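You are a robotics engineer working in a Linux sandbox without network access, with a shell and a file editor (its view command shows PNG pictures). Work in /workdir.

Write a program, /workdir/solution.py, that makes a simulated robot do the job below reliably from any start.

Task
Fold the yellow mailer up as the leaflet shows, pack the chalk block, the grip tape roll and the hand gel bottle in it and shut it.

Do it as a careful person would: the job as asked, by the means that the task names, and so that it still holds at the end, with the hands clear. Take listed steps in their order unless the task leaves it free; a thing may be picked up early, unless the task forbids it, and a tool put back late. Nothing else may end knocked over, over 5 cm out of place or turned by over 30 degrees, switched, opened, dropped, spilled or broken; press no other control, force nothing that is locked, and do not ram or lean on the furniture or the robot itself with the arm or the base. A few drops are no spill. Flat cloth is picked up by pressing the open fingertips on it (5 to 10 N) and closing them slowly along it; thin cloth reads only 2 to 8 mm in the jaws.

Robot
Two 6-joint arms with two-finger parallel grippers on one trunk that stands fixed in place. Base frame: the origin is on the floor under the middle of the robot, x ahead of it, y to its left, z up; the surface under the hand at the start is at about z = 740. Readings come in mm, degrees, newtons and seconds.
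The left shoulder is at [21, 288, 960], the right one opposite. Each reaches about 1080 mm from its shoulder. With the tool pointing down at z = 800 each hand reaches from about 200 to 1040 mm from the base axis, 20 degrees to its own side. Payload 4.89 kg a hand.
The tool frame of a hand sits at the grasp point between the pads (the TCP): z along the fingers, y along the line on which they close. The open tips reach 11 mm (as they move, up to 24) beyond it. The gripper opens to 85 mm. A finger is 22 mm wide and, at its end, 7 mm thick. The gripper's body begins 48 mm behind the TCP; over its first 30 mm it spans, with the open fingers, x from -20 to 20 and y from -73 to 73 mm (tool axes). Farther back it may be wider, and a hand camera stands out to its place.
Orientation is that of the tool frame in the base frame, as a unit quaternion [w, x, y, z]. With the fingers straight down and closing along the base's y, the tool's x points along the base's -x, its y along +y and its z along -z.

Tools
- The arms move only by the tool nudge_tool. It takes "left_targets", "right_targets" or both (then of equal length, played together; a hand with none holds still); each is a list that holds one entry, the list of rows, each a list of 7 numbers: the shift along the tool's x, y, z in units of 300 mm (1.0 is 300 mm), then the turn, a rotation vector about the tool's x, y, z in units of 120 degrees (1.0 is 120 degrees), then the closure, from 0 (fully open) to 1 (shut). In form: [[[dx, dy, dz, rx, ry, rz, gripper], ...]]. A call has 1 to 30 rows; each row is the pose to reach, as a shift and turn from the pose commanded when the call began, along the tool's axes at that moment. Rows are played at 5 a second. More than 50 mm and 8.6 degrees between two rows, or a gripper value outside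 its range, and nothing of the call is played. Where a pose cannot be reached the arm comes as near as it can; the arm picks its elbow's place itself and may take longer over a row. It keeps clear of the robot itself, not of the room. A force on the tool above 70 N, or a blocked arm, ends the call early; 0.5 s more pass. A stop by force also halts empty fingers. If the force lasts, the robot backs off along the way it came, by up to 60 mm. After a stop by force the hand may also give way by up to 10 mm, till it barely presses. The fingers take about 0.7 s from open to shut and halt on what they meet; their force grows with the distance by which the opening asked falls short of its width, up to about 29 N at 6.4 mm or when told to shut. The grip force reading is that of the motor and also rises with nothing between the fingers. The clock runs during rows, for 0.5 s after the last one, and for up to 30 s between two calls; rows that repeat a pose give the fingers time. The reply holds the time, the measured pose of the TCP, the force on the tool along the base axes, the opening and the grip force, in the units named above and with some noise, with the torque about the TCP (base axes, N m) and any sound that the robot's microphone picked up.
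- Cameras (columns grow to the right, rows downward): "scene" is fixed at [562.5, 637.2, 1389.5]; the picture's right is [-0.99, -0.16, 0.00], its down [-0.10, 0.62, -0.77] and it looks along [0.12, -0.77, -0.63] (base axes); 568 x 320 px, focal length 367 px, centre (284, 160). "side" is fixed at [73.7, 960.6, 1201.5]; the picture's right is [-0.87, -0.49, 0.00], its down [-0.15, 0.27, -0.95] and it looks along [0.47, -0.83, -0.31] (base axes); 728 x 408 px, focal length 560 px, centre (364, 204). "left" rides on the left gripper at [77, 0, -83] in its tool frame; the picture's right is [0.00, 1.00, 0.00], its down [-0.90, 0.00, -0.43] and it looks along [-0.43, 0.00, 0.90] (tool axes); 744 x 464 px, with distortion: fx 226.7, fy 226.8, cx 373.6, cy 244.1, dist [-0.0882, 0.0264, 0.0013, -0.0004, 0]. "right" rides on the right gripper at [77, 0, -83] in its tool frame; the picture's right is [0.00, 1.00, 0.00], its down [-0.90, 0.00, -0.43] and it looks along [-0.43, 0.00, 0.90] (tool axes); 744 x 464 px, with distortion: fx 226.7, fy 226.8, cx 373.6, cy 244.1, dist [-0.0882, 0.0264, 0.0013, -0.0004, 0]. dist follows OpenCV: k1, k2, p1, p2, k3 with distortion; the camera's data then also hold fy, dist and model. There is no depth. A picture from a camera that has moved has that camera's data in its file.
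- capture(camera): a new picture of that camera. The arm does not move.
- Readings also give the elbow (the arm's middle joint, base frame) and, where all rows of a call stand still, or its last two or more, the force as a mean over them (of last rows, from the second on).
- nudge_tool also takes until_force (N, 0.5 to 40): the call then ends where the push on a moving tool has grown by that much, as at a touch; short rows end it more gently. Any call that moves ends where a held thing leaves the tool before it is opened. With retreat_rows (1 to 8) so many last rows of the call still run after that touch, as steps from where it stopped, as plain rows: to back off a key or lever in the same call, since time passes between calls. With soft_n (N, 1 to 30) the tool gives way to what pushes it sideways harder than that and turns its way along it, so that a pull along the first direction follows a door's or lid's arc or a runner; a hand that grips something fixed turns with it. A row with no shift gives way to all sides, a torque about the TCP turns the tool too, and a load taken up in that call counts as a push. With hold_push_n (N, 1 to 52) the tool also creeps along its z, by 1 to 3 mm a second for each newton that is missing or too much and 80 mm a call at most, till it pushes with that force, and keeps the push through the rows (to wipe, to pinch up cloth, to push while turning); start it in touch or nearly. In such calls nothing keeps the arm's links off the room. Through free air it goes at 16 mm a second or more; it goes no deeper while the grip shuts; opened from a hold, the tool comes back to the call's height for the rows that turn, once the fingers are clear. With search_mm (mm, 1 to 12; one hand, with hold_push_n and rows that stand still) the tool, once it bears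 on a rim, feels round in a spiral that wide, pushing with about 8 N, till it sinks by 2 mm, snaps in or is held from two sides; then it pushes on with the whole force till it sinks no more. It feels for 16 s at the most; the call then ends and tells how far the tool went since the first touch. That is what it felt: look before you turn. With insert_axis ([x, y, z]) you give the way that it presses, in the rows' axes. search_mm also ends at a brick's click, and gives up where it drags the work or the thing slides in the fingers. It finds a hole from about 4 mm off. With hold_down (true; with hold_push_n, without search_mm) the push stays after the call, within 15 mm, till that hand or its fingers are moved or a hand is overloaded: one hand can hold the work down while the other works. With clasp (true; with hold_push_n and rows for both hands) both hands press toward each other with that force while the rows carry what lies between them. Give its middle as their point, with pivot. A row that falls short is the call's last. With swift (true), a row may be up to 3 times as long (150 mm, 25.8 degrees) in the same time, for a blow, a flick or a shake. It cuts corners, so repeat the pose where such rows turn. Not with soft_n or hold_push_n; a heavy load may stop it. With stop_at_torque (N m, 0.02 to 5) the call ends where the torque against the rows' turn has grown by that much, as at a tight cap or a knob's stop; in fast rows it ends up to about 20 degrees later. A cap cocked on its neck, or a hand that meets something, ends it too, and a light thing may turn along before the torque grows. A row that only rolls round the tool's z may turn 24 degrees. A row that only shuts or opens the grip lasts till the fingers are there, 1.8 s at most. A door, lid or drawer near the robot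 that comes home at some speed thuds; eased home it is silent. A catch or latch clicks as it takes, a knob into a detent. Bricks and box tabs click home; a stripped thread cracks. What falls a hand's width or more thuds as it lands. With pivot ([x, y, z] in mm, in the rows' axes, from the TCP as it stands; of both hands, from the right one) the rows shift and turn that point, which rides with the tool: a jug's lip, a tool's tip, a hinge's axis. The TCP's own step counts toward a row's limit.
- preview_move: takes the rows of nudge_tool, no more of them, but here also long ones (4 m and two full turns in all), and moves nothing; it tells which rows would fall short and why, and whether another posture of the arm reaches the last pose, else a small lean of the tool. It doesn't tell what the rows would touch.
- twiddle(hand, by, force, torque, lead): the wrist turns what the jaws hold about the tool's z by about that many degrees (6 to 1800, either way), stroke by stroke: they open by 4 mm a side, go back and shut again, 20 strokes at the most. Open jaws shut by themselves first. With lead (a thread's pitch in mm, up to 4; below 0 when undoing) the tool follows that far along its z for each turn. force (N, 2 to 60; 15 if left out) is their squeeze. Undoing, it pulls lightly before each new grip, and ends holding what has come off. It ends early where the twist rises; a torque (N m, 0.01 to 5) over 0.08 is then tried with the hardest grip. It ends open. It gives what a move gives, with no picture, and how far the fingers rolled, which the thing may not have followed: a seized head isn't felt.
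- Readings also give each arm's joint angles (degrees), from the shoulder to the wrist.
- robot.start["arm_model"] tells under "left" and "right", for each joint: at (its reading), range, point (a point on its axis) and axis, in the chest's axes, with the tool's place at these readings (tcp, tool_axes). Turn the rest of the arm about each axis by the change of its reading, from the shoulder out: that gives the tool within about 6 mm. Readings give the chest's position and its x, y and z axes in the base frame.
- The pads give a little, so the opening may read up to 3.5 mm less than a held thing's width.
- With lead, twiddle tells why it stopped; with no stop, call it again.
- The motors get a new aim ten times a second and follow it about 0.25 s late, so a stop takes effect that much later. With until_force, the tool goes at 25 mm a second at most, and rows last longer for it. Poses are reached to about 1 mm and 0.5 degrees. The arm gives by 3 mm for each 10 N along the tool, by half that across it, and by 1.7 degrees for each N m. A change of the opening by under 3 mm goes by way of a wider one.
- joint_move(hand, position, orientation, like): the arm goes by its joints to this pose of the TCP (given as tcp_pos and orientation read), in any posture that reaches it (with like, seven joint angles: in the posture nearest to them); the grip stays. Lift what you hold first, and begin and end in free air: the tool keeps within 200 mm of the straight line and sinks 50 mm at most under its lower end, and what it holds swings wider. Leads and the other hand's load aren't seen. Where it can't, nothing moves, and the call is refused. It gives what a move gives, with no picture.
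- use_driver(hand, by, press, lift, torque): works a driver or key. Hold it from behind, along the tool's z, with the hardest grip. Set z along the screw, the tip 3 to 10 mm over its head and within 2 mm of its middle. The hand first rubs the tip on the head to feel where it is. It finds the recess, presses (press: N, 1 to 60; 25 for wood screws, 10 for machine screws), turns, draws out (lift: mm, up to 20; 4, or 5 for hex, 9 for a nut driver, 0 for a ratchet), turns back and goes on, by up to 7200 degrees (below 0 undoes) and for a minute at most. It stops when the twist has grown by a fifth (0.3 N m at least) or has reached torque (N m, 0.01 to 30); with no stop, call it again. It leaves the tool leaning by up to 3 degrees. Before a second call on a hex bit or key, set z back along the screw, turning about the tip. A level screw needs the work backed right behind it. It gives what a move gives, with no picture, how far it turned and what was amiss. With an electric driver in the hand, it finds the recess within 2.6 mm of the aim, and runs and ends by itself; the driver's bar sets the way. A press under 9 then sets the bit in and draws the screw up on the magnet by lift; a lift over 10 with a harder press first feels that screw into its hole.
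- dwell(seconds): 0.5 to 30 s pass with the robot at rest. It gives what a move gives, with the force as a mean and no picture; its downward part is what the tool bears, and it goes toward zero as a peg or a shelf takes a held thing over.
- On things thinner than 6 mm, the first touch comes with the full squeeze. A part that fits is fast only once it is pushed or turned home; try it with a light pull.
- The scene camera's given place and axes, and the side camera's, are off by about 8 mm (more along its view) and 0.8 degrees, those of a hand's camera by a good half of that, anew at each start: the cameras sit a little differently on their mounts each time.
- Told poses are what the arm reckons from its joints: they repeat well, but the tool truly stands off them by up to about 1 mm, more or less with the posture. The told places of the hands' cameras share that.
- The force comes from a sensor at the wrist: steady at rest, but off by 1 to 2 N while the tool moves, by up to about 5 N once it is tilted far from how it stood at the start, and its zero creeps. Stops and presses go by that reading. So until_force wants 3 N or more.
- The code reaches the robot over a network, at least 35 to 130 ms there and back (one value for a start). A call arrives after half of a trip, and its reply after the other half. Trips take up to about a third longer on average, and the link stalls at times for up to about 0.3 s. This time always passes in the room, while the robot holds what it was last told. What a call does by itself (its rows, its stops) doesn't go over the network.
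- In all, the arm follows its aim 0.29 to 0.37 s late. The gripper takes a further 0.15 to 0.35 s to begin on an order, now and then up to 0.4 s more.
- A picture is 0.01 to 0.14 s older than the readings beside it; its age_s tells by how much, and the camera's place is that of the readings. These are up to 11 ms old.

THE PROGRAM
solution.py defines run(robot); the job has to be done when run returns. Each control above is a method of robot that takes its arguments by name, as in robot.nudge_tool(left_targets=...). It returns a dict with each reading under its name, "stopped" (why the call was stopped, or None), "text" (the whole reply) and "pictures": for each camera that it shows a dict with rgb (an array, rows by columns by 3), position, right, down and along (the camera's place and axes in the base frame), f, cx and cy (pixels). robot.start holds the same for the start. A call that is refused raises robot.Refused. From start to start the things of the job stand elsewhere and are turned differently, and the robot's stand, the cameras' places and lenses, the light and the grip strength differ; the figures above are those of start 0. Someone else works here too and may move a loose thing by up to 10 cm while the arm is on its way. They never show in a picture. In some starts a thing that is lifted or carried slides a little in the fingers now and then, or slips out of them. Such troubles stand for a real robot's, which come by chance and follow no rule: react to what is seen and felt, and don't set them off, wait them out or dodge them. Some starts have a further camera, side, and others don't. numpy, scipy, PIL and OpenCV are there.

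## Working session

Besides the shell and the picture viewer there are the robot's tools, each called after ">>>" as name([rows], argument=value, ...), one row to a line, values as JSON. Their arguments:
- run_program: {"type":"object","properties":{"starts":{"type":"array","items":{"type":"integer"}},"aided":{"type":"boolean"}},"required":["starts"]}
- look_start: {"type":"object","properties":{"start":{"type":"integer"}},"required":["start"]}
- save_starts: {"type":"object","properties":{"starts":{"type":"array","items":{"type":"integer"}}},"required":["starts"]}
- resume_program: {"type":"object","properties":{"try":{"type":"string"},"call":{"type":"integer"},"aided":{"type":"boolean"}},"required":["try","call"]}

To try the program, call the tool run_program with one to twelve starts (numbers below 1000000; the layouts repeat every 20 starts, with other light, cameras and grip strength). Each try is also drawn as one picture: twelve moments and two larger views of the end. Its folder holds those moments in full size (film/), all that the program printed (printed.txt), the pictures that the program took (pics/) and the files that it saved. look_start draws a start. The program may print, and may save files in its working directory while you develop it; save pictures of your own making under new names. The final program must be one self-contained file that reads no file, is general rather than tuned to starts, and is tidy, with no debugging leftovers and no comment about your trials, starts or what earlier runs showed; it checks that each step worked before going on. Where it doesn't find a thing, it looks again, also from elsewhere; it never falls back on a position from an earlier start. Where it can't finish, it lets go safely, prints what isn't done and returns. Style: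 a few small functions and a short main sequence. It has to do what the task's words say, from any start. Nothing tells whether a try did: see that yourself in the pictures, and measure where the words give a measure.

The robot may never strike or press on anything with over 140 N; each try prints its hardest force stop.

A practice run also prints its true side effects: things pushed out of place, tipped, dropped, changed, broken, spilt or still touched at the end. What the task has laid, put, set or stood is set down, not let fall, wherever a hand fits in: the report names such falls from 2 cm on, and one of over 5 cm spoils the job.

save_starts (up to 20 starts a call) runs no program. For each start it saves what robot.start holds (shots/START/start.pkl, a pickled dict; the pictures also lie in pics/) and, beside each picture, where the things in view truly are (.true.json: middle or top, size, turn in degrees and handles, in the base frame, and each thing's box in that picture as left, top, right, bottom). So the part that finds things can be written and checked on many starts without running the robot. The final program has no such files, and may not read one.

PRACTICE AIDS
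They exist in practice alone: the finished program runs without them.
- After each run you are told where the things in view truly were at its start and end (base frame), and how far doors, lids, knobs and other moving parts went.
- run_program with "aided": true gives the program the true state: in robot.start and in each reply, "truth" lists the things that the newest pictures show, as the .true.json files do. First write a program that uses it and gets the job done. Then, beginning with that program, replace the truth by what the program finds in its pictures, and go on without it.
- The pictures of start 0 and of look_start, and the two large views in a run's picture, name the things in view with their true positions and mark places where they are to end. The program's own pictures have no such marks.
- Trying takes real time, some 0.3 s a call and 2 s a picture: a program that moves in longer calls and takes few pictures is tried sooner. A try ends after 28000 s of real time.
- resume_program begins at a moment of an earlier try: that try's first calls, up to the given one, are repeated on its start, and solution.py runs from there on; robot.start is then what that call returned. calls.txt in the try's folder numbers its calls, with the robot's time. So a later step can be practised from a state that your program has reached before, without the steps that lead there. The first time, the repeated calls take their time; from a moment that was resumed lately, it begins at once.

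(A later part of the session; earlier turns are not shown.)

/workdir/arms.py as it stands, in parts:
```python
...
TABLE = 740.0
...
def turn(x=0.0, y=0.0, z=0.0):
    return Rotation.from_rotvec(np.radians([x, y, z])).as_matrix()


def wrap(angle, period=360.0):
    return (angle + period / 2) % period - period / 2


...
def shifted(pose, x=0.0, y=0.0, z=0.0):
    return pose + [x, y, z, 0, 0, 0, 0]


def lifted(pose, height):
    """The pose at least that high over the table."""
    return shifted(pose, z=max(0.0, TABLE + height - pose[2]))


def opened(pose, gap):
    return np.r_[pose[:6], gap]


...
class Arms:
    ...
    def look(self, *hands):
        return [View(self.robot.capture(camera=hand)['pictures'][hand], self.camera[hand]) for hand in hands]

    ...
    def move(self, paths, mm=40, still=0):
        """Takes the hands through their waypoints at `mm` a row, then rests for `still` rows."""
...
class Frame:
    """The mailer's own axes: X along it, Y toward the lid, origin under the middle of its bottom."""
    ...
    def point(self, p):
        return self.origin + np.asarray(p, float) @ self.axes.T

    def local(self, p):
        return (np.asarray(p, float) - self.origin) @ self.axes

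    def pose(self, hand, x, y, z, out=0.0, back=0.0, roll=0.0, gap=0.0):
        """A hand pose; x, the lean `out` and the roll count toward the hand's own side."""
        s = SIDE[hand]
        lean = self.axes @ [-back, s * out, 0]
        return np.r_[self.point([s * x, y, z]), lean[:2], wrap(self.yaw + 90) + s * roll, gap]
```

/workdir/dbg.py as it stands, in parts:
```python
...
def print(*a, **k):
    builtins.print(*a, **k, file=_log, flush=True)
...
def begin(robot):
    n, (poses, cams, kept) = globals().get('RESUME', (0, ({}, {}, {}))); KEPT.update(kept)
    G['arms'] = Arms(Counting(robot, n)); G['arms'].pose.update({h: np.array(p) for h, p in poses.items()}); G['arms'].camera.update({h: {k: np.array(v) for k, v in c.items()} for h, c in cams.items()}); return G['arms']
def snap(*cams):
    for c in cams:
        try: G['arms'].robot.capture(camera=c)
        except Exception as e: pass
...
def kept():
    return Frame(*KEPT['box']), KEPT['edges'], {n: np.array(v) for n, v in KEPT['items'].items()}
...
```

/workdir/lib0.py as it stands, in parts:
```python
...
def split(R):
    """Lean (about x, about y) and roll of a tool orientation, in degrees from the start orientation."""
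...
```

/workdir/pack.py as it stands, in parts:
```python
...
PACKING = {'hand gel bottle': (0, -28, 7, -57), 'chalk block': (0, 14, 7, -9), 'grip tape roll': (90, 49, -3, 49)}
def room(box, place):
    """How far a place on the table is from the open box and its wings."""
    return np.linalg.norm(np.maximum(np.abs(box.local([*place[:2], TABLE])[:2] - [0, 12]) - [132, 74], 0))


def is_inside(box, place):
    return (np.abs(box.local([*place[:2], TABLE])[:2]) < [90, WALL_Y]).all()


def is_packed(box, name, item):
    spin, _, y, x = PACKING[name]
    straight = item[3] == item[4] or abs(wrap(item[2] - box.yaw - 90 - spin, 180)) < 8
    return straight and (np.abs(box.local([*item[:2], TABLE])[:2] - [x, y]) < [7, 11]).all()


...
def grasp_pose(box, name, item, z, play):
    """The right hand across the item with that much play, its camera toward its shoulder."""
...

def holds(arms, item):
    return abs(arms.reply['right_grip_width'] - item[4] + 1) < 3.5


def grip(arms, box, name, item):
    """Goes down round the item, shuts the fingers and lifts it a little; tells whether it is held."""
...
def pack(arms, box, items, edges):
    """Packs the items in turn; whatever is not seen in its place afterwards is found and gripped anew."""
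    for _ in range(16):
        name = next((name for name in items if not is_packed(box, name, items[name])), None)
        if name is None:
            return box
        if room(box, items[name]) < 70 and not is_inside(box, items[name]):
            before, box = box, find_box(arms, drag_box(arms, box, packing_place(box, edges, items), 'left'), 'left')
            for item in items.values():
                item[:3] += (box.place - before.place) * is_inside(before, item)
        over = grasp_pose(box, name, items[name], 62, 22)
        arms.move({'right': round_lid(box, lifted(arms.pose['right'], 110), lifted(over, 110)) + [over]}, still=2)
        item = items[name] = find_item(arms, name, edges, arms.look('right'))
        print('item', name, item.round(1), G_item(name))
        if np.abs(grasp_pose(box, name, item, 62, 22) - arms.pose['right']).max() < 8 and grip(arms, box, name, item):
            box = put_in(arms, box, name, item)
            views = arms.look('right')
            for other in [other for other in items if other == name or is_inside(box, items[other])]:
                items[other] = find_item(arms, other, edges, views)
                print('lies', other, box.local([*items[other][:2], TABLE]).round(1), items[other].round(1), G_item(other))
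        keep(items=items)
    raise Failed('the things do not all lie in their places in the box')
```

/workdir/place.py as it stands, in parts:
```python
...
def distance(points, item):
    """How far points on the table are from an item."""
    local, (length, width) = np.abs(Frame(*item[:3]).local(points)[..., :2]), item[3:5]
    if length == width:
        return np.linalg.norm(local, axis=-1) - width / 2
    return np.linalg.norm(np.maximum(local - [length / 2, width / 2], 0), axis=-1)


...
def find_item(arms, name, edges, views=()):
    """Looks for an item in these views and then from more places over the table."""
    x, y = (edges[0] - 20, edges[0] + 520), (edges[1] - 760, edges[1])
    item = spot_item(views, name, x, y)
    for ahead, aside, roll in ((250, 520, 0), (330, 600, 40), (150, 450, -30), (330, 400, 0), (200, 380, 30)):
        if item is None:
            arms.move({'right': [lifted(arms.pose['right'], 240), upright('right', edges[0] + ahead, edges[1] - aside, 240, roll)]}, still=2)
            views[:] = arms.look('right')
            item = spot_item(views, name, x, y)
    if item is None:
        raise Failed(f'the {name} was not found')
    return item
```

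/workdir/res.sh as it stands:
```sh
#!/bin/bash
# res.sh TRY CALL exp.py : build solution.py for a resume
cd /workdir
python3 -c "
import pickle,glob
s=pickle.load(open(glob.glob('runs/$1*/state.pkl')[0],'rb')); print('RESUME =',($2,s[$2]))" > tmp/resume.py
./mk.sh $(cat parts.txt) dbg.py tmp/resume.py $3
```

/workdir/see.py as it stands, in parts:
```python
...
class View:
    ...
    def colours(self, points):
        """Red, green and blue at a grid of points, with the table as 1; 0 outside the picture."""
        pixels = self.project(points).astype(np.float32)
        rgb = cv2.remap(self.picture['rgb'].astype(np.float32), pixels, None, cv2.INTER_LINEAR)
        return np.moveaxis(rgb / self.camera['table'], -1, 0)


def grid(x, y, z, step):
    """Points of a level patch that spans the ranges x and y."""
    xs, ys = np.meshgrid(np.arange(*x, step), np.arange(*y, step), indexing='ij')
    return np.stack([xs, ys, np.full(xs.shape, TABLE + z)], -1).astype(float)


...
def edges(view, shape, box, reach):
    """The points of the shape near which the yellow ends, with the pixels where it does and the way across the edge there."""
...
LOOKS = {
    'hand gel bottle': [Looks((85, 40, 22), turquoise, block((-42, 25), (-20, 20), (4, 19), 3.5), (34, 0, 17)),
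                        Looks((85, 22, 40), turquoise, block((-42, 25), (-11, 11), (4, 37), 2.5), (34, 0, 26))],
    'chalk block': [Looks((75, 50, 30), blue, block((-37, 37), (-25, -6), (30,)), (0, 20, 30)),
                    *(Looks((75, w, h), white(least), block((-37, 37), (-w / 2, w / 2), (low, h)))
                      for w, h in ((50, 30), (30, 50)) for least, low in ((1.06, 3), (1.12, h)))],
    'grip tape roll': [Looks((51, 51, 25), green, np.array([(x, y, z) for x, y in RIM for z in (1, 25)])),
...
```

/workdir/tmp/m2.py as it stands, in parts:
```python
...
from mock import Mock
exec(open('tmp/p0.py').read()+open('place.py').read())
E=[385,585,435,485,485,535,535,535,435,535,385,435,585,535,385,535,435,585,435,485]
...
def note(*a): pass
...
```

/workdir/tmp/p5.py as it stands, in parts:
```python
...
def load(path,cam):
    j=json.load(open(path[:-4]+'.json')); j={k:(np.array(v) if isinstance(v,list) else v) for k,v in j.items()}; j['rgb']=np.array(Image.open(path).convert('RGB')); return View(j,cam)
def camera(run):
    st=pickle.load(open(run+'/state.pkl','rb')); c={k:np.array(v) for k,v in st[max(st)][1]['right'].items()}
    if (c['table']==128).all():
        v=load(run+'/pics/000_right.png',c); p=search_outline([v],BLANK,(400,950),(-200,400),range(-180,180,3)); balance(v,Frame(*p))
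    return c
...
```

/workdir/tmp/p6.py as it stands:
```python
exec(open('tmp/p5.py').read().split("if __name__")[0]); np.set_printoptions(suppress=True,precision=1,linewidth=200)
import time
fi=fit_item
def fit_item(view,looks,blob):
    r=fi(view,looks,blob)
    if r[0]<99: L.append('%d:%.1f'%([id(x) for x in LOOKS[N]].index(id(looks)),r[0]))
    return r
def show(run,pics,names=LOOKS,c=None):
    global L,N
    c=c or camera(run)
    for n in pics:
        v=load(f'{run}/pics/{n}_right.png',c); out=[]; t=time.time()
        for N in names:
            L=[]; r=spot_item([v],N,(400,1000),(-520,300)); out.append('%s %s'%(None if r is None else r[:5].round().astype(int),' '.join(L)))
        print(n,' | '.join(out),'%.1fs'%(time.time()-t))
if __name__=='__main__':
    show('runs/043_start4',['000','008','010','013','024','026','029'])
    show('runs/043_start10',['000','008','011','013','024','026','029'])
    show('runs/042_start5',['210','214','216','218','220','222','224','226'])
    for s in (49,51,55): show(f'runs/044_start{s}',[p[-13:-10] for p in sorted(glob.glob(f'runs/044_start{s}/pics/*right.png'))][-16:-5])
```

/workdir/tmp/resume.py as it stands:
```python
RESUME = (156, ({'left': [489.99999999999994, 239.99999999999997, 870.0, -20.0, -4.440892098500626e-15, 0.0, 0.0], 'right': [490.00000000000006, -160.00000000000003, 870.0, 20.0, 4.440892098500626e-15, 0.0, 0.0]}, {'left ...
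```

>>> resume_program(try="044_start51", call=156, aided=true)

```text
start 51: the program ran to its end; ended at 474 s after 58 calls; force stops 0; side effects: none; picture: runs/048_start51/film.png
truly, at the start (base frame, mm): yellow mailer middle [618.0, 84.0, 741.0], turned -75.0 degrees; chalk block middle [555.0, -212.0, 755.0], turned -133.0 degrees; yellow mailer inside top [622.0, 85.0, 743.0], turned -75.0 degrees; grip tape roll middle [730.0, -186.0, 752.0], turned -83.0 degrees; hand gel bottle middle [870.0, -125.0, 751.0], turned -121.0 degrees; vinyl hand weight middle [682.0, -440.0, 761.0], turned 0.0 degrees; vinyl hand weight middle [770.0, -440.0, 764.0], turned 0.0 degrees; vinyl hand weight middle [594.0, -440.0, 764.0], turned 0.0 degrees; yellow mailer left inner wall middle [568.0, 264.0, 741.0], turned to 0.0 degrees (shut 90.0, open 0.0); yellow mailer left wall top middle [576.0, 235.0, 741.0], turned to 0.0 degrees (shut 90.0, open 0.0); yellow mailer left back ear middle [668.0, 223.0, 741.0], turned to 0.0 degrees (shut 90.0, open 0.0); yellow mailer left outer wall middle [584.0, 205.0, 741.0], turned to -0.0 degrees (shut 90.0, open 0.0); thumb nut middle [638.0, -554.0, 749.0], turned -90.0 degrees; vinyl hand weight middle [506.0, -440.0, 761.0], turned 0.0 degrees; yellow mailer left lid wing middle [756.0, 233.0, 741.0], turned to 0.0 degrees (shut 90.0, open 0.0); yellow mailer left front ear middle [504.0, 178.0, 741.0], turned to -0.0 degrees (shut 90.0, open 0.0)
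truly, at the end (base frame, mm): yellow mailer middle [565.0, 41.0, 741.0], turned -90.0 degrees; chalk block middle [575.0, 27.0, 768.0], turned 180.0 degrees; yellow mailer inside top [569.0, 41.0, 743.0], turned -90.0 degrees; grip tape roll middle [731.0, -182.0, 766.0], turned 0.0 degrees; hand gel bottle middle [577.0, 95.0, 754.0], turned 177.0 degrees; yellow mailer tuck flap middle [635.0, 41.0, 935.0], turned to 0.5 degrees (shut 90.0, open 0.0); yellow mailer right lid wing middle [630.0, -66.0, 855.0], turned to 0.6 degrees (shut 90.0, open 0.0); yellow mailer left wall top middle [565.0, 136.0, 797.0], turned to 86.4 degrees (shut 90.0, open 0.0); yellow mailer left front ear middle [530.0, 136.0, 770.0], turned to 89.5 degrees (shut 90.0, open 0.0); yellow mailer left lid wing middle [631.0, 148.0, 855.0], turned to -0.0 degrees (shut 90.0, open 0.0); yellow mailer left outer wall middle [565.0, 139.0, 769.0], turned to 89.5 degrees (shut 90.0, open 0.0); yellow mailer left inner wall middle [565.0, 132.0, 770.0], turned to 92.9 degrees (shut 90.0, open 0.0); yellow mailer lid middle [631.0, 41.0, 854.0], turned to 1.0 degrees (shut 90.0, open 0.0); yellow mailer left back ear middle [600.0, 136.0, 770.0], turned to 89.5 degrees (shut 90.0, open 0.0); yellow mailer right wall top middle [565.0, -55.0, 797.0], turned to 87.7 degrees (shut 90.0, open 0.0); yellow mailer right back ear middle [599.0, -54.0, 770.0], turned to 89.5 degrees (shut 90.0, open 0.0)
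truly, parts that move: yellow mailer left inner wall turns from 90 (shut) to 0 (open) degrees: 0 at the start, 0 to 102.5 on the way, 92.9 at the end; yellow mailer left wall top turns from 90 (shut) to 0 (open) degrees: 0 at the start, 0 to 97.5 on the way, 86.4 at the end; yellow mailer left back ear turns from 90 (shut) to 0 (open) degrees: 0 at the start, -25.9 to 145.4 on the way, 89.5 at the end; yellow mailer left outer wall turns from 90 (shut) to 0 (open) degrees: -0 at the start, -0 to 90.4 on the way, 89.5 at the end; yellow mailer left lid wing turns from 90 (shut) to 0 (open) degrees: 0 at the start, 0 to 0 on the way, -0 at the end; yellow mailer left front ear turns from 90 (shut) to 0 (open) degrees: -0 at the start, -28.1 to 144.8 on the way, 89.5 at the end; yellow mailer right outer wall turns from 90 (shut) to 0 (open) degrees: -0 at the start, -0.2 to 90.4 on the way, 89.5 at the end; yellow mailer right wall top turns from 90 (shut) to 0 (open) degrees: 0 at the start, 0 to 97.6 on the way, 87.7 at the end
```

```bash
cd /workdir && cut -c1-170 runs/048_start51/log.txt | grep -v "^#... (" ; cat runs/048_start51/printed.txt
```

```text
#159 seen [566.5  37.6 -90.5] 140 [ 1.5 -2.4 -0.5]
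item hand gel bottle [ 868.7 -125.9  240.4   85.    40.    22. ] ([870.0, -125.0, 751.0], -121.0)
#171 gripped t402 | r [161 304  10] d[0.5 0.3 0.5] F[ 0.  -0.6 -0.8] g40 | fwall=86 lbear=90 lfear=90 liwall=93 lowall=90 lwtop=86 lid=1 [565.0, 41.0, 741.0] -90.0
#175 seen [566.2  38.4 -90.4] 118 [ 1.2 -2.6 -0.4]
#176 over t410 | r [-28  -2  85] d[ 0.1 -0.   0.5] F[ 0.4 -0.4 -0.8] g40 | bwall=86 fwall=86 lbear=90 lfear=90 liwall=93 lowall=90 lwtop=86 lid=1 rwtop=88 [565.0, 41.0, 7
   #178: stopped in row 7 (right hand): the force on the tool changed by as much as was asked; the commanded pose now lies on the row's line, as far along as the tool got
#178 down t413 | r [-28   8   8] d[0. 0. 0.] F[0.2 0.1 0.8] g40 | bwall=86 fwall=86 lbear=90 lfear=90 liwall=93 lowall=90 lwtop=86 lid=1 rbear=90 riwall=92 rwtop=88 [565.
lies hand gel bottle [-58.5  10.9   0. ] [577.5  96.8 175.5  85.   40.   22. ] ([577.0, 95.0, 754.0], 177.0)
item chalk block [ 556.4 -212.7  226.1   75.    30.    50. ] ([558.0, -212.0, 765.0], -133.0)
item chalk block [ 556.6 -212.9   46.6   75.    30.    50. ] ([558.0, -212.0, 765.0], -133.0)
#190 gripped t438 | r [252  -8   9] d[ 0.1 -0.5 -0.6] F[ 0.3 -0.2 -1.1] g30 | lfear=90 liwall=93 lowall=90 lwtop=86 rbear=90 rfear=90 riwall=92 rowall=90 rwtop=88 [565.0,
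#194 seen [566.4  42.1 -90.4] 118 [ 1.4  1.1 -0.4]
#195 over t444 | r [14 -2 84] d[ 0.2 -0.2 -0.5] F[ 0.6 -0.1 -0.5] g30 | bwall=86 fwall=86 lwtop=86 lid=1 rbear=90 rfear=90 riwall=92 rowall=90 rwtop=88 [565.0, 41.0, 741.
   #197: stopped in row 7 (right hand): the force on the tool changed by as much as was asked; the commanded pose now lies on the row's line, as far along as the tool got
#197 down t448 | r [15  7  6] d[0. 0. 0.] F[ 0.5 -0.3  1.1] g30 | bwall=86 fwall=86 lbear=90 liwall=93 lowall=90 lid=1 rbear=90 rfear=90 riwall=92 rowall=90 rwtop=88 [565
   #200: stopped in row 7 (right hand): the force on the tool changed by as much as was asked; the commanded pose now lies on the row's line, as far along as the tool got
lies hand gel bottle [-54.9  10.9   0. ] [577.7  97.  175.4  85.   40.   22. ] ([577.0, 95.0, 754.0], 177.0)
failed the chalk block was not found
#212 end t473 | l [-197  -70  130] d[-0.2 -0.2  0.3] F[-1.9  0.   0.1] g0 | lbear=90 lfear=90 liwall=93 lowall=90 lwtop=86 lid=1 rbear=90 rwtop=88 [565.0, 41.0, 741.0] -9
```

```bash
cd /workdir && ls runs/048_start51/pics | grep right.png | tr '\n' ' '; ./sheet 'runs/048_start51/pics/2[3-9]*right.png' 3 640
```

```text
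191_right.png 194_right.png 206_right.png 212_right.png 222_right.png 224_right.png 226_right.png 233_right.png 241_right.png 243_right.png 246_right.png 248_right.png 250_right.png 252_right.png 254_right.png 
```

View /workdir/tmp/sheet.png

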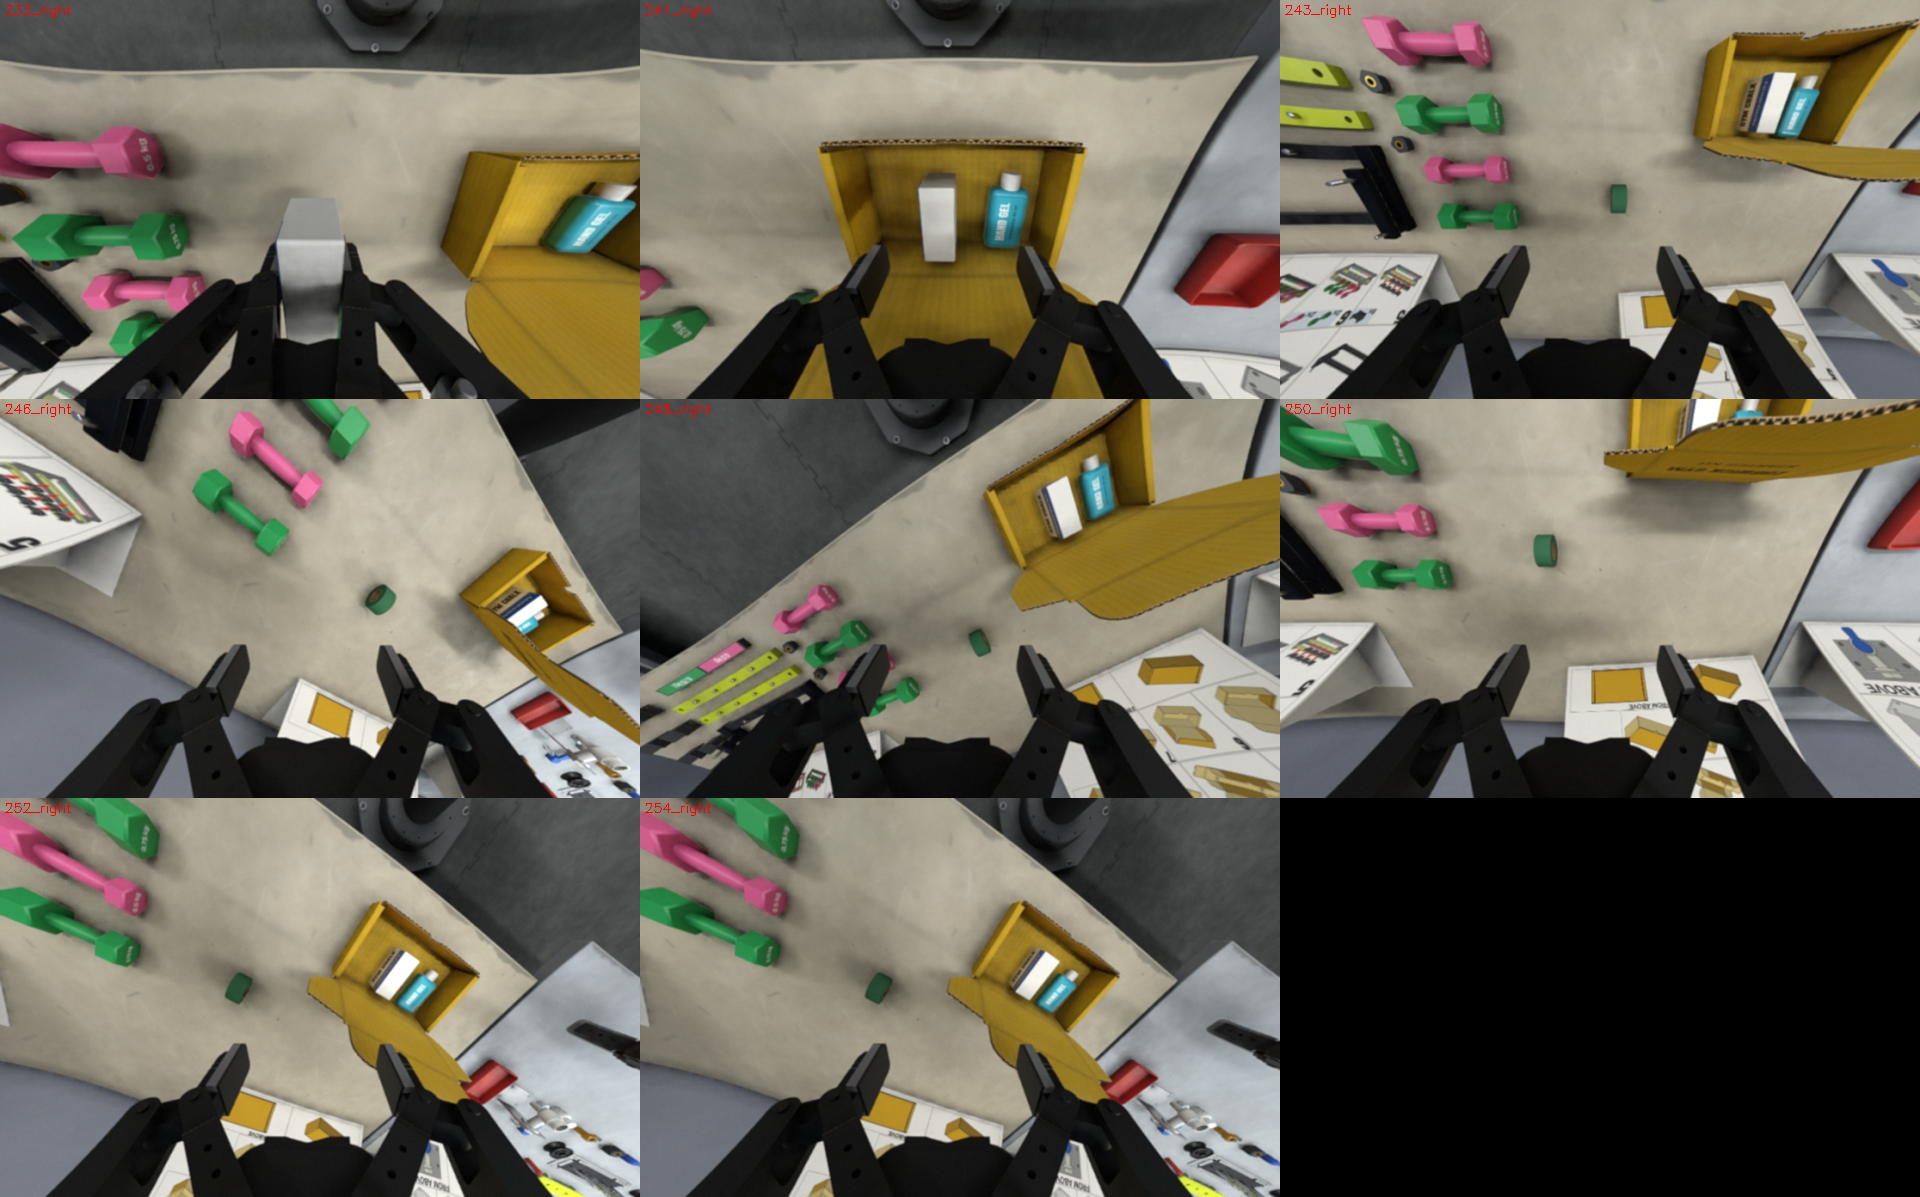

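```bash
cd /workdir && python3 - <<'E'
def rep(f,*pairs):
    s=open(f).read()
    for a,b in pairs:
        assert a in s,(f,a); s=s.replace(a,b)
    open(f,'w').write(s)
rep('see.py',("((1.06, 3), (1.12, h))","((1.06, 3), (1.12, h), (0.9, h))"))
rep('pack.py',("""def is_packed(box, name, item):
    spin, _, y, x = PACKING[name]
    straight = item[3] == item[4] or abs(wrap(item[2] - box.yaw - 90 - spin, 180)) < 8
    return straight and""","""def is_flat(item):
    return item[5] < item[4]


def is_packed(box, name, item):
    _, _, y, x = PACKING[name]
    straight = item[3] == item[4] or abs(wrap(item[2] - box.yaw - 90, 180)) < 8
    return is_flat(item) and straight and"""),
("def holds(arms, item):",'''def lay_flat(arms, box, name, items):
    """Tips an item that stands on its edge to the side where there is room."""
    def clearance(way):
        spot = Frame(*item[:3]).point([0, 0, 0]) + 45 * way
        walls = 90 - abs(box.local(spot)[0]) if is_inside(box, item) else room(box, spot)
        return min(50, walls, *(distance(spot, items[other]) for other in items if other != name)) + way[1]

    item = items[name]
    way = max((Frame(*item[:3]).axes @ [0, s, 0] for s in (-1, 1)), key=clearance)
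    start = shifted(grasp_pose(box, name, item, item[5] - 7, -item[4]), *(-(item[4] / 2 + 22) * way))
    end = shifted(start, *(42 * way))
    arms.move({'right': [lifted(start, 75)] * 4 + [start]}, mm=20)
    arms.move({'right': [end, lifted(end, 62)]}, mm=4)


def holds(arms, item):'''),
("""        if np.abs(grasp_pose(box, name, item, 62, 22) - arms.pose['right']).max() < 8 and grip(arms, box, name, item):
""","""        if np.abs(grasp_pose(box, name, item, 62, 22) - arms.pose['right']).max() > 8:
            continue
        if not is_flat(item):
            lay_flat(arms, box, name, items)
        elif grip(arms, box, name, item):
"""),("for _ in range(16):","for _ in range(24):"))
E
cat > tmp/p7.py <<'E'
exec(open('tmp/p6.py').read().split("if __name__=='__main__':\n    show")[0])
show('runs/048_start51',['194','222','224','226','241','243','246','248','250','252'])
c=camera('runs/048_start51'); v=load('runs/048_start51/pics/241_right.png',c); r,g,b=v.colours(grid((530,620),(25,30),50,6)); print((b/r).T.round(2)*100, g.T)
show('runs/044_start55',['206','224','240']); show('runs/044_start49',['228','247','262'])
E
python3 tmp/p7.py;  ./res.sh 044_start51 156 e17.py
```

```text
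194 None  | [ 553 -212  227   75   50] 0:2.5 | None  0.8s
222 [577  97 175  85  40] 0:2.7 | None  | None  0.7s
224 None  | [ 557 -213  226   75   30] 4:2.2 | None  0.8s
226 None  | [ 557 -213   46   75   30] 4:2.2 | None  0.8s
241 [578  97 175  85  40] 0:2.9 | [573  28 178  75  30] 6:3.0 | None  0.7s
243 None  | [577  29 181  75  30] 6:2.0 | [ 731 -182   -2   51   25] 1:2.2 0.8s
246 None  | None  | [ 732 -181   -2   51   25] 1:2.3 0.8s
248 [575  93 174  85  22] 1:3.8 | [576  27 181  75  30] 6:1.9 | [ 730 -183  181   51   25] 1:3.0 0.9s
250 None  | None  | [ 730 -182  180   51   25] 1:1.8 0.9s
252 [576  93 176  85  22] 1:3.7 | [ 576   27 -179   75   30] 6:2.4 | [ 730 -183  180   51   25] 1:2.5 0.8s
[[ 87. 103. 113. 112. 111. 111. 111. 111. 111. 110. 109. 109. 108. 108.  85.]] [[0.4 0.6 1.2 1.2 1.2 1.1 1.1 1.1 1.2 1.1 1.  1.  0.9 0.9 0.5]]
206 [633  80   1  85  40] 0:2.6 | None  | None  0.7s
224 [634  80   1  85  40] 0:2.6 | [635  31   1  75  50] 0:1.9 6:3.4 | None  0.7s
240 [632  79   1  85  40] 0:2.5 | [635  30   1  75  50] 0:1.7 6:3.4 | [625 -33  89  51  51] 0:3.7 1:3.2 0.7s
228 [ 629  102 -182   85   40] 0:2.7 | [ 599 -214  134   75   50] 0:3.7 | [ 725 -272  120   51   51] 0:6.4 0.7s
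247 [ 629  102 -181   85   40] 0:2.5 | [628  52 179  75  50] 0:1.6 6:3.1 | [ 725 -274  121   51   51] 0:6.6 0.7s
262 [ 629  102 -181   85   40] 0:2.7 | [627  51 180  75  50] 0:1.7 6:3.4 | [619 -10 -97  51  51] 0:3.4 1:3.1 0.7s
```

>>> resume_program(try="044_start51", call=156, aided=true)

```text
start 51: the program ran to its end; ended at 647 s after 142 calls; force stops 0; side effects: none; picture: runs/049_start51/film.png
truly, at the start (base frame, mm): yellow mailer middle [618.0, 84.0, 741.0], turned -75.0 degrees; chalk block middle [555.0, -212.0, 755.0], turned -133.0 degrees; yellow mailer inside top [622.0, 85.0, 743.0], turned -75.0 degrees; grip tape roll middle [730.0, -186.0, 752.0], turned -83.0 degrees; hand gel bottle middle [870.0, -125.0, 751.0], turned -121.0 degrees; vinyl hand weight middle [682.0, -440.0, 761.0], turned 0.0 degrees; vinyl hand weight middle [770.0, -440.0, 764.0], turned 0.0 degrees; vinyl hand weight middle [594.0, -440.0, 764.0], turned 0.0 degrees; yellow mailer left inner wall middle [568.0, 264.0, 741.0], turned to 0.0 degrees (shut 90.0, open 0.0); yellow mailer left wall top middle [576.0, 235.0, 741.0], turned to 0.0 degrees (shut 90.0, open 0.0); yellow mailer left back ear middle [668.0, 223.0, 741.0], turned to 0.0 degrees (shut 90.0, open 0.0); yellow mailer left outer wall middle [584.0, 205.0, 741.0], turned to -0.0 degrees (shut 90.0, open 0.0); thumb nut middle [638.0, -554.0, 749.0], turned -90.0 degrees; vinyl hand weight middle [506.0, -440.0, 761.0], turned 0.0 degrees; yellow mailer left lid wing middle [756.0, 233.0, 741.0], turned to 0.0 degrees (shut 90.0, open 0.0); yellow mailer left front ear middle [504.0, 178.0, 741.0], turned to -0.0 degrees (shut 90.0, open 0.0)
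truly, at the end (base frame, mm): yellow mailer middle [558.0, 100.0, 741.0], turned -90.0 degrees; chalk block middle [447.0, -100.0, 765.0], turned -136.0 degrees; yellow mailer inside top [562.0, 100.0, 743.0], turned -90.0 degrees; grip tape roll middle [738.0, -183.0, 766.0], turned 0.0 degrees; hand gel bottle middle [570.0, 155.0, 754.0], turned 178.0 degrees; yellow mailer left wall top middle [558.0, 196.0, 797.0], turned to 86.3 degrees (shut 90.0, open 0.0); yellow mailer left front ear middle [523.0, 196.0, 770.0], turned to 89.5 degrees (shut 90.0, open 0.0); yellow mailer left lid wing middle [624.0, 208.0, 855.0], turned to -0.0 degrees (shut 90.0, open 0.0); yellow mailer left outer wall middle [558.0, 199.0, 769.0], turned to 89.5 degrees (shut 90.0, open 0.0); yellow mailer left inner wall middle [558.0, 192.0, 770.0], turned to 92.9 degrees (shut 90.0, open 0.0); yellow mailer front wall middle [497.0, 100.0, 769.0], turned to 85.8 degrees (shut 90.0, open 0.0); yellow mailer lid middle [624.0, 100.0, 854.0], turned to 1.0 degrees (shut 90.0, open 0.0); scrap tray middle [666.0, 415.0, 752.0], turned -90.0 degrees; yellow mailer tuck flap middle [629.0, 100.0, 935.0], turned to 0.5 degrees (shut 90.0, open 0.0); vinyl hand weight middle [770.0, -440.0, 764.0], turned 0.0 degrees; yellow mailer back wall middle [619.0, 100.0, 769.0], turned to 85.9 degrees (shut 90.0, open 0.0)
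truly, parts that move: yellow mailer left inner wall turns from 90 (shut) to 0 (open) degrees: 0 at the start, 0 to 93.9 on the way, 92.9 at the end; yellow mailer left wall top turns from 90 (shut) to 0 (open) degrees: 0 at the start, 0 to 86.7 on the way, 86.3 at the end; yellow mailer left back ear turns from 90 (shut) to 0 (open) degrees: 0 at the start, 0 to 89.5 on the way, 89.5 at the end; yellow mailer left outer wall turns from 90 (shut) to 0 (open) degrees: -0 at the start, -0 to 89.7 on the way, 89.5 at the end; yellow mailer left lid wing turns from 90 (shut) to 0 (open) degrees: 0 at the start, 0 to 0 on the way, -0 at the end; yellow mailer left front ear turns from 90 (shut) to 0 (open) degrees: -0 at the start, -0 to 89.5 on the way, 89.5 at the end; yellow mailer right wall top turns from 90 (shut) to 0 (open) degrees: 87.7 at the start, 87.7 to 87.7 on the way, 87.7 at the end; yellow mailer right front ear turns from 90 (shut) to 0 (open) degrees: 89.5 at the start, 89.5 to 89.5 on the way, 89.5 at the end
```

```bash
cd /workdir && cut -c1-150 runs/049_start51/log.txt | grep -E "item|lies|fail|OK|thud|sticks|reach" ; cat runs/049_start51/printed.txt
```

```text
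item hand gel bottle [ 869.1 -125.9  240.4   85.    40.    22. ] ([870.0, -125.0, 751.0], -121.0)
   #178: stopped in row 7 (right hand): the force on the tool changed by as much as was asked; the commanded pose now lies on the row's line, as far a
lies hand gel bottle [-58.9  10.6   0. ] [577.2  97.  175.7  85.   40.   22. ] ([576.0, 95.0, 754.0], 178.0)
item chalk block [ 556.1 -212.7 -134.2   75.    30.    50. ] ([557.0, -212.0, 765.0], -134.0)
item chalk block [ 556.2 -213.   226.    75.    30.    50. ] ([557.0, -212.0, 765.0], -134.0)
item chalk block [ 536.5 -190.4  225.8   75.    30.    50. ] ([535.0, -190.0, 765.0], -134.0)
item chalk block [ 534.  -190.7   45.7   75.    30.    50. ] ([535.0, -190.0, 765.0], -134.0)
item chalk block [ 511.6 -174.9   43.7   75.    30.    50. ] ([513.0, -169.0, 765.0], -134.0)
item chalk block [ 512.  -169.1 -135.2   75.    30.    50. ] ([513.0, -169.0, 765.0], -134.0)
item chalk block [ 488.5 -150.9 -134.8   75.    30.    50. ] ([491.0, -146.0, 765.0], -135.0)
item chalk block [ 489.8 -146.5 -135.8   75.    30.    50. ] ([491.0, -146.0, 765.0], -135.0)
item chalk block [ 460.2 -111.9   43.3   75.    50.    30. ] ([469.0, -123.0, 765.0], -136.0)
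item chalk block [ 467.4 -123.4   44.    75.    30.    50. ] ([469.0, -123.0, 765.0], -136.0)
item chalk block [ 461.2 -112.7   43.6   75.    50.    30. ] ([469.0, -123.0, 765.0], -136.0)
item chalk block [ 467.3 -123.5 -136.1   75.    30.    50. ] ([469.0, -123.0, 765.0], -136.0)
item chalk block [ 467.5 -123.3 -136.4   75.    30.    50. ] ([469.0, -123.0, 765.0], -136.0)
item chalk block [438.1 -88.6  42.5  75.   50.   30. ] ([447.0, -100.0, 765.0], -136.0)
item chalk block [438.2 -88.5  42.5  75.   50.   30. ] ([447.0, -100.0, 765.0], -136.0)
item chalk block [437.9 -88.8  42.7  75.   50.   30. ] ([447.0, -100.0, 765.0], -136.0)
item chalk block [438.2 -89.   42.6  75.   50.   30. ] ([447.0, -100.0, 765.0], -136.0)
item chalk block [438.2 -88.5  42.6  75.   50.   30. ] ([447.0, -100.0, 765.0], -136.0)
item chalk block [438.2 -88.3  42.3  75.   50.   30. ] ([447.0, -100.0, 765.0], -136.0)
item chalk block [438.2 -88.9  42.8  75.   50.   30. ] ([447.0, -100.0, 765.0], -136.0)
item chalk block [437.9 -88.7  42.9  75.   50.   30. ] ([447.0, -100.0, 765.0], -136.0)
item chalk block [438.1 -88.9  42.8  75.   50.   30. ] ([447.0, -100.0, 765.0], -136.0)
item chalk block [438.1 -89.   42.8  75.   50.   30. ] ([447.0, -100.0, 765.0], -136.0)
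failed the things do not all lie in their places in the box
```

```bash
cd /workdir && python3 - <<'E'
def rep(f,*pairs):
    s=open(f).read()
    for a,b in pairs:
        assert a in s,(f,a); s=s.replace(a,b)
    open(f,'w').write(s)
rep('place.py',("(edges[0] - 20, edges[0] + 520)","(edges[0] - 70, edges[0] + 520)"))
s=open('pack.py').read()
a=s.index('def lay_flat'); b=s.index('def holds')
s=s[:a]+'''def lay_flat(arms, box, name, items):
    """Tips an item that stands on its edge to the side where there is room."""
    def clearance(way):
        spot = np.r_[item[:2], TABLE] + 45 * way
        walls = 90 - abs(box.local(spot)[0]) if is_inside(box, item) else room(box, spot)
        return min(50, walls, *(distance(spot, items[other]) for other in items if other != name)) + way[1]

    def finger(tilt, gap=0.0):
        ahead, up = (turn(z=-tilt) @ [-width, height - 14, 0])[:2]
        return shifted(opened(grasp_pose(box, name, item, up + tilt / 7, 0), 0), *((ahead + width / 2 - 8 - gap) * way))

    item = items[name]
    width, height = item[4:]
    way = max((turn(z=item[2])[:, 1] * s for s in (-1, 1)), key=clearance)
    arms.move({'right': [lifted(finger(0, 14), 75)] * 4 + [finger(0, 14)]}, mm=20)
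    arms.move({'right': [*map(finger, range(0, 51, 5)), lifted(finger(50), 75)]}, mm=5)


'''+s[b:]
open('pack.py','w').write(s)
E
./res.sh 044_start51 156 e17.py
```

```text
(no output)
```

>>> resume_program(try="044_start51", call=156, aided=true)

```text
start 51: the program ran to its end; ended at 641 s after 131 calls; force stops 0; side effects: none; picture: runs/050_start51/film.png
truly, at the start (base frame, mm): yellow mailer middle [618.0, 84.0, 741.0], turned -75.0 degrees; chalk block middle [555.0, -212.0, 755.0], turned -133.0 degrees; yellow mailer inside top [622.0, 85.0, 743.0], turned -75.0 degrees; grip tape roll middle [730.0, -186.0, 752.0], turned -83.0 degrees; hand gel bottle middle [870.0, -125.0, 751.0], turned -121.0 degrees; vinyl hand weight middle [682.0, -440.0, 761.0], turned 0.0 degrees; vinyl hand weight middle [770.0, -440.0, 764.0], turned 0.0 degrees; vinyl hand weight middle [594.0, -440.0, 764.0], turned 0.0 degrees; yellow mailer left inner wall middle [568.0, 264.0, 741.0], turned to 0.0 degrees (shut 90.0, open 0.0); yellow mailer left wall top middle [576.0, 235.0, 741.0], turned to 0.0 degrees (shut 90.0, open 0.0); yellow mailer left back ear middle [668.0, 223.0, 741.0], turned to 0.0 degrees (shut 90.0, open 0.0); yellow mailer left outer wall middle [584.0, 205.0, 741.0], turned to -0.0 degrees (shut 90.0, open 0.0); thumb nut middle [638.0, -554.0, 749.0], turned -90.0 degrees; vinyl hand weight middle [506.0, -440.0, 761.0], turned 0.0 degrees; yellow mailer left lid wing middle [756.0, 233.0, 741.0], turned to 0.0 degrees (shut 90.0, open 0.0); yellow mailer left front ear middle [504.0, 178.0, 741.0], turned to -0.0 degrees (shut 90.0, open 0.0)
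truly, at the end (base frame, mm): yellow mailer middle [561.0, 39.0, 741.0], turned -91.0 degrees; chalk block middle [573.0, 48.0, 758.0], turned 177.0 degrees; grip tape roll middle [558.0, -13.0, 755.0], turned 141.0 degrees; hand gel bottle middle [574.0, 93.0, 754.0], turned 177.0 degrees; yellow mailer right wall top middle [559.0, -56.0, 797.0], turned to 87.2 degrees (shut 90.0, open 0.0); yellow mailer left wall top middle [564.0, 134.0, 797.0], turned to 86.2 degrees (shut 90.0, open 0.0); yellow mailer right front ear middle [524.0, -55.0, 770.0], turned to 89.5 degrees (shut 90.0, open 0.0); yellow mailer left front ear middle [528.0, 135.0, 770.0], turned to 89.5 degrees (shut 90.0, open 0.0); yellow mailer right outer wall middle [559.0, -60.0, 769.0], turned to 89.5 degrees (shut 90.0, open 0.0); yellow mailer left outer wall middle [564.0, 137.0, 769.0], turned to 89.5 degrees (shut 90.0, open 0.0); yellow mailer right lid wing middle [559.0, -48.0, 774.0], turned to 89.1 degrees (shut 90.0, open 0.0); yellow mailer right inner wall middle [559.0, -53.0, 770.0], turned to 92.0 degrees (shut 90.0, open 0.0); yellow mailer left lid wing middle [563.0, 126.0, 774.0], turned to 89.7 degrees (shut 90.0, open 0.0); yellow mailer left inner wall middle [564.0, 130.0, 770.0], turned to 93.0 degrees (shut 90.0, open 0.0); yellow mailer lid middle [562.0, 39.0, 794.0], turned to 90.9 degrees (shut 90.0, open 0.0); yellow mailer front wall middle [500.0, 40.0, 769.0], turned to 84.7 degrees (shut 90.0, open 0.0)
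truly, parts that move: yellow mailer left inner wall turns from 90 (shut) to 0 (open) degrees: 0 at the start, 0 to 94 on the way, 93 at the end; yellow mailer left wall top turns from 90 (shut) to 0 (open) degrees: 0 at the start, 0 to 86.5 on the way, 86.2 at the end; yellow mailer left back ear turns from 90 (shut) to 0 (open) degrees: 0 at the start, 0 to 89.9 on the way, 89.5 at the end; yellow mailer left outer wall turns from 90 (shut) to 0 (open) degrees: -0 at the start, -0 to 90.4 on the way, 89.5 at the end; yellow mailer left lid wing turns from 90 (shut) to 0 (open) degrees: 0 at the start, 0 to 156.8 on the way, 89.7 at the end; yellow mailer left front ear turns from 90 (shut) to 0 (open) degrees: -0 at the start, -0 to 89.9 on the way, 89.5 at the end; yellow mailer right wall top turns from 90 (shut) to 0 (open) degrees: 87.7 at the start, 87.1 to 87.7 on the way, 87.2 at the end; yellow mailer right front ear turns from 90 (shut) to 0 (open) degrees: 89.5 at the start, 89.5 to 89.7 on the way, 89.5 at the end
```

```bash
cd /workdir && cut -c1-150 runs/050_start51/log.txt | grep -E "item|lies|fail|OK|thud|sticks|reach" ; cat runs/050_start51/printed.txt
```

```text
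item hand gel bottle [ 868.8 -125.9  240.2   85.    40.    22. ] ([870.0, -125.0, 751.0], -121.0)
   #178: stopped in row 7 (right hand): the force on the tool changed by as much as was asked; the commanded pose now lies on the row's line, as far a
lies hand gel bottle [-58.1  10.8   0. ] [577.3  96.2 176.4  85.   40.   22. ] ([577.0, 95.0, 754.0], 178.0)
item chalk block [ 555.8 -212.7  226.1   75.    30.    50. ] ([557.0, -212.0, 765.0], -134.0)
item chalk block [ 555.9 -212.8   45.7   75.    30.    50. ] ([557.0, -212.0, 765.0], -134.0)
item chalk block [ 520.9 -179.6  226.9   75.    50.    30. ] ([522.0, -179.0, 755.0], -134.0)
item chalk block [ 521.2 -180.   225.4   75.    50.    30. ] ([522.0, -179.0, 755.0], -134.0)
   #203: stopped in row 7 (right hand): the force on the tool changed by as much as was asked; the commanded pose now lies on the row's line, as far a
lies hand gel bottle [-55.   10.5   0. ] [577.2  97.1 177.   85.   40.   22. ] ([577.0, 95.0, 754.0], 179.0)
lies chalk block [-8.4  9.8  0. ] [576.1  50.5 178.3  75.   50.   30. ] ([576.0, 50.0, 758.0], 179.0)
item grip tape roll [ 731.  -183.1   -0.7   51.    25.    51. ] ([732.0, -184.0, 766.0], 0.0)
item grip tape roll [ 731.3 -183.4  179.9   51.    25.    51. ] ([732.0, -184.0, 766.0], 0.0)
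item grip tape roll [ 733.6 -146.6   45.2   51.    51.    25. ] ([734.0, -146.0, 752.0], 75.0)
item grip tape roll [ 734.  -146.4  -37.8   51.    51.    25. ] ([734.0, -146.0, 752.0], 75.0)
   #228: stopped in row 7 (right hand): the force on the tool changed by as much as was asked; the commanded pose now lies on the row's line, as far a
lies hand gel bottle [-58.4   8.2   0. ] [574.4  96.5 176.9  85.   40.   22. ] ([574.0, 95.0, 754.0], 178.0)
lies chalk block [-12.3   7.8   0. ] [573.6  50.5 177.5  75.   50.   30. ] ([573.0, 50.0, 758.0], 178.0)
lies grip tape roll [52.4 -4.   0. ] [561.1 -14.1 118.9  51.   51.   25. ] ([559.0, -12.0, 755.0], 142.0)
sticks out 0.0 9165
sticks out 0.0 8755
OK
```

```bash
cd /workdir && cat > e18.py <<'E'
def run(robot):
    arms = begin(robot); box, edges, items = kept()
    arms.move({'right': [opened(arms.pose['right'], 85), box.pose('right', 0, 3, 100, gap=85)]}, still=4)
    items = {n: np.r_[v[:3], LOOKS[n][0].size] for n, v in items.items()}
    try:
        items['hand gel bottle'] = find_item(arms, 'hand gel bottle', edges, arms.look('right'))
        box = pack(arms, box, items, edges)
        print('OK')
    except Failed as e:
        print('failed', e)
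    note('end', 'left'); snap('left', 'right')
E
./res.sh 042_start5 177 e18.py
```

```text
(no output)
```

>>> resume_program(try="042_start5", call=177, aided=true)

```text
start 5: the program ran to its end; ended at 588 s after 76 calls; force stops 0; side effects: none; picture: runs/051_start5/film.png
truly, at the start (base frame, mm): yellow mailer middle [736.0, 240.0, 741.0], turned -84.0 degrees; chalk block middle [644.0, -88.0, 755.0], turned -65.0 degrees; yellow mailer inside top [740.0, 240.0, 743.0], turned -84.0 degrees; grip tape roll middle [768.0, -119.0, 752.0], turned -16.0 degrees; hand gel bottle middle [888.0, 3.0, 751.0], turned -40.0 degrees; vinyl hand weight middle [694.0, -290.0, 764.0], turned 0.0 degrees; vinyl hand weight middle [606.0, -290.0, 761.0], turned 0.0 degrees; vinyl hand weight middle [782.0, -290.0, 761.0], turned 0.0 degrees; thumb nut middle [650.0, -404.0, 749.0], turned -90.0 degrees; thumb nut middle [738.0, -404.0, 749.0], turned -90.0 degrees; vinyl hand weight middle [870.0, -290.0, 764.0], turned 0.0 degrees; yellow mailer left front ear middle [639.0, 352.0, 741.0], turned to -0.0 degrees (shut 90.0, open 0.0); yellow mailer left outer wall middle [724.0, 365.0, 741.0], turned to -0.0 degrees (shut 90.0, open 0.0); yellow mailer left wall top middle [721.0, 396.0, 741.0], turned to 0.0 degrees (shut 90.0, open 0.0); yellow mailer front wall middle [650.0, 232.0, 741.0], turned to 0.0 degrees (shut 90.0, open 0.0); yellow mailer left inner wall middle [718.0, 426.0, 741.0], turned to 0.0 degrees (shut 90.0, open 0.0)
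truly, at the end (base frame, mm): yellow mailer middle [625.0, 161.0, 741.0], turned -90.0 degrees; chalk block middle [644.0, -88.0, 755.0], turned -65.0 degrees; yellow mailer inside top [629.0, 161.0, 743.0], turned -90.0 degrees; grip tape roll middle [768.0, -119.0, 752.0], turned -16.0 degrees; hand gel bottle middle [891.0, 130.0, 760.0], turned -56.0 degrees; yellow mailer left wall top middle [625.0, 256.0, 797.0], turned to 87.2 degrees (shut 90.0, open 0.0); yellow mailer left front ear middle [590.0, 256.0, 770.0], turned to 89.5 degrees (shut 90.0, open 0.0); yellow mailer left lid wing middle [693.0, 268.0, 855.0], turned to 0.1 degrees (shut 90.0, open 0.0); yellow mailer left outer wall middle [625.0, 259.0, 769.0], turned to 89.4 degrees (shut 90.0, open 0.0); yellow mailer left inner wall middle [625.0, 252.0, 770.0], turned to 92.1 degrees (shut 90.0, open 0.0); yellow mailer left back ear middle [661.0, 256.0, 770.0], turned to 89.5 degrees (shut 90.0, open 0.0); yellow mailer lid middle [693.0, 161.0, 854.0], turned to 0.5 degrees (shut 90.0, open 0.0); yellow mailer right lid wing middle [693.0, 54.0, 855.0], turned to 0.3 degrees (shut 90.0, open 0.0); yellow mailer back wall middle [687.0, 161.0, 769.0], turned to 85.4 degrees (shut 90.0, open 0.0); yellow mailer tuck flap middle [699.0, 161.0, 935.0], turned to 0.4 degrees (shut 90.0, open 0.0); mailer leaflet middle [1131.0, 99.0, 873.0], turned -86.0 degrees
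truly, parts that move: yellow mailer left front ear turns from 90 (shut) to 0 (open) degrees: -0 at the start, -27.9 to 143.8 on the way, 89.5 at the end; yellow mailer left outer wall turns from 90 (shut) to 0 (open) degrees: -0 at the start, -0 to 90.4 on the way, 89.4 at the end; yellow mailer left wall top turns from 90 (shut) to 0 (open) degrees: 0 at the start, 0 to 95.6 on the way, 87.2 at the end; yellow mailer front wall turns from 90 (shut) to 0 (open) degrees: 0 at the start, -0.1 to 146.8 on the way, 85.4 at the end; yellow mailer left inner wall turns from 90 (shut) to 0 (open) degrees: 0 at the start, 0 to 109.7 on the way, 92.1 at the end; yellow mailer left back ear turns from 90 (shut) to 0 (open) degrees: 0 at the start, -24.4 to 145.9 on the way, 89.5 at the end; yellow mailer right outer wall turns from 90 (shut) to 0 (open) degrees: -0 at the start, -0.2 to 90.4 on the way, 89.5 at the end; yellow mailer right wall top turns from 90 (shut) to 0 (open) degrees: 0 at the start, 0 to 94.3 on the way, 84.5 at the end
```

```bash
cd /workdir && cut -c1-150 runs/051_start5/log.txt | grep -E "item|lies|fail|OK|thud|sticks|reach" ; cat runs/051_start5/printed.txt
```

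```text
item hand gel bottle [837.   72.9 317.8  85.   22.   40. ] ([834.0, 75.0, 760.0], -42.0)
item hand gel bottle [835.8  74.5 316.6  85.   22.   40. ] ([834.0, 75.0, 760.0], -42.0)
item hand gel bottle [844.1  83.6 315.1  85.   22.   40. ] ([842.0, 84.0, 760.0], -43.0)
item hand gel bottle [844.1  83.5 315.6  85.   22.   40. ] ([842.0, 84.0, 760.0], -43.0)
item hand gel bottle [851.7  91.5 315.1  85.   22.   40. ] ([850.0, 92.0, 760.0], -43.0)
item hand gel bottle [851.8  91.3 315.4  85.   22.   40. ] ([850.0, 92.0, 760.0], -43.0)
item hand gel bottle [858.1  99.2 315.3  85.   22.   40. ] ([857.0, 99.0, 760.0], -43.0)
item hand gel bottle [864.1 105.9 313.2  85.   22.   40. ] ([862.0, 106.0, 760.0], -46.0)
item hand gel bottle [869.7 111.  311.3  85.   22.   40. ] ([868.0, 111.0, 760.0], -48.0)
item hand gel bottle [874.4 115.6 308.9  85.   22.   40. ] ([873.0, 116.0, 760.0], -49.0)
item hand gel bottle [878.7 119.3 307.7  85.   22.   40. ] ([877.0, 119.0, 760.0], -52.0)
item hand gel bottle [882.2 122.3 305.9  85.   22.   40. ] ([881.0, 123.0, 760.0], -53.0)
item hand gel bottle [885.1 124.2 304.2  85.   22.   40. ] ([884.0, 125.0, 760.0], -55.0)
item hand gel bottle [888.8 127.2 303.6  85.   22.   40. ] ([887.0, 127.0, 760.0], -56.0)
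item hand gel bottle [892.9 129.6 303.1  85.   22.   40. ] ([891.0, 130.0, 760.0], -56.0)
item hand gel bottle [891.4 129.  306.   85.   22.   40. ] ([891.0, 130.0, 760.0], -56.0)
item hand gel bottle [892.6 129.6 303.4  85.   22.   40. ] ([891.0, 130.0, 760.0], -56.0)
item hand gel bottle [891.3 129.2 305.6  85.   22.   40. ] ([891.0, 130.0, 760.0], -56.0)
item hand gel bottle [892.8 129.4 303.2  85.   22.   40. ] ([891.0, 130.0, 760.0], -56.0)
item hand gel bottle [891.5 128.9 306.   85.   22.   40. ] ([891.0, 130.0, 760.0], -56.0)
item hand gel bottle [892.5 129.4 302.6  85.   22.   40. ] ([891.0, 130.0, 760.0], -56.0)
item hand gel bottle [891.2 129.4 305.8  85.   22.   40. ] ([891.0, 130.0, 760.0], -56.0)
item hand gel bottle [892.8 129.4 302.9  85.   22.   40. ] ([891.0, 130.0, 760.0], -56.0)
item hand gel bottle [891.4 128.8 305.2  85.   22.   40. ] ([891.0, 130.0, 760.0], -56.0)
failed the things do not all lie in their places in the box
```

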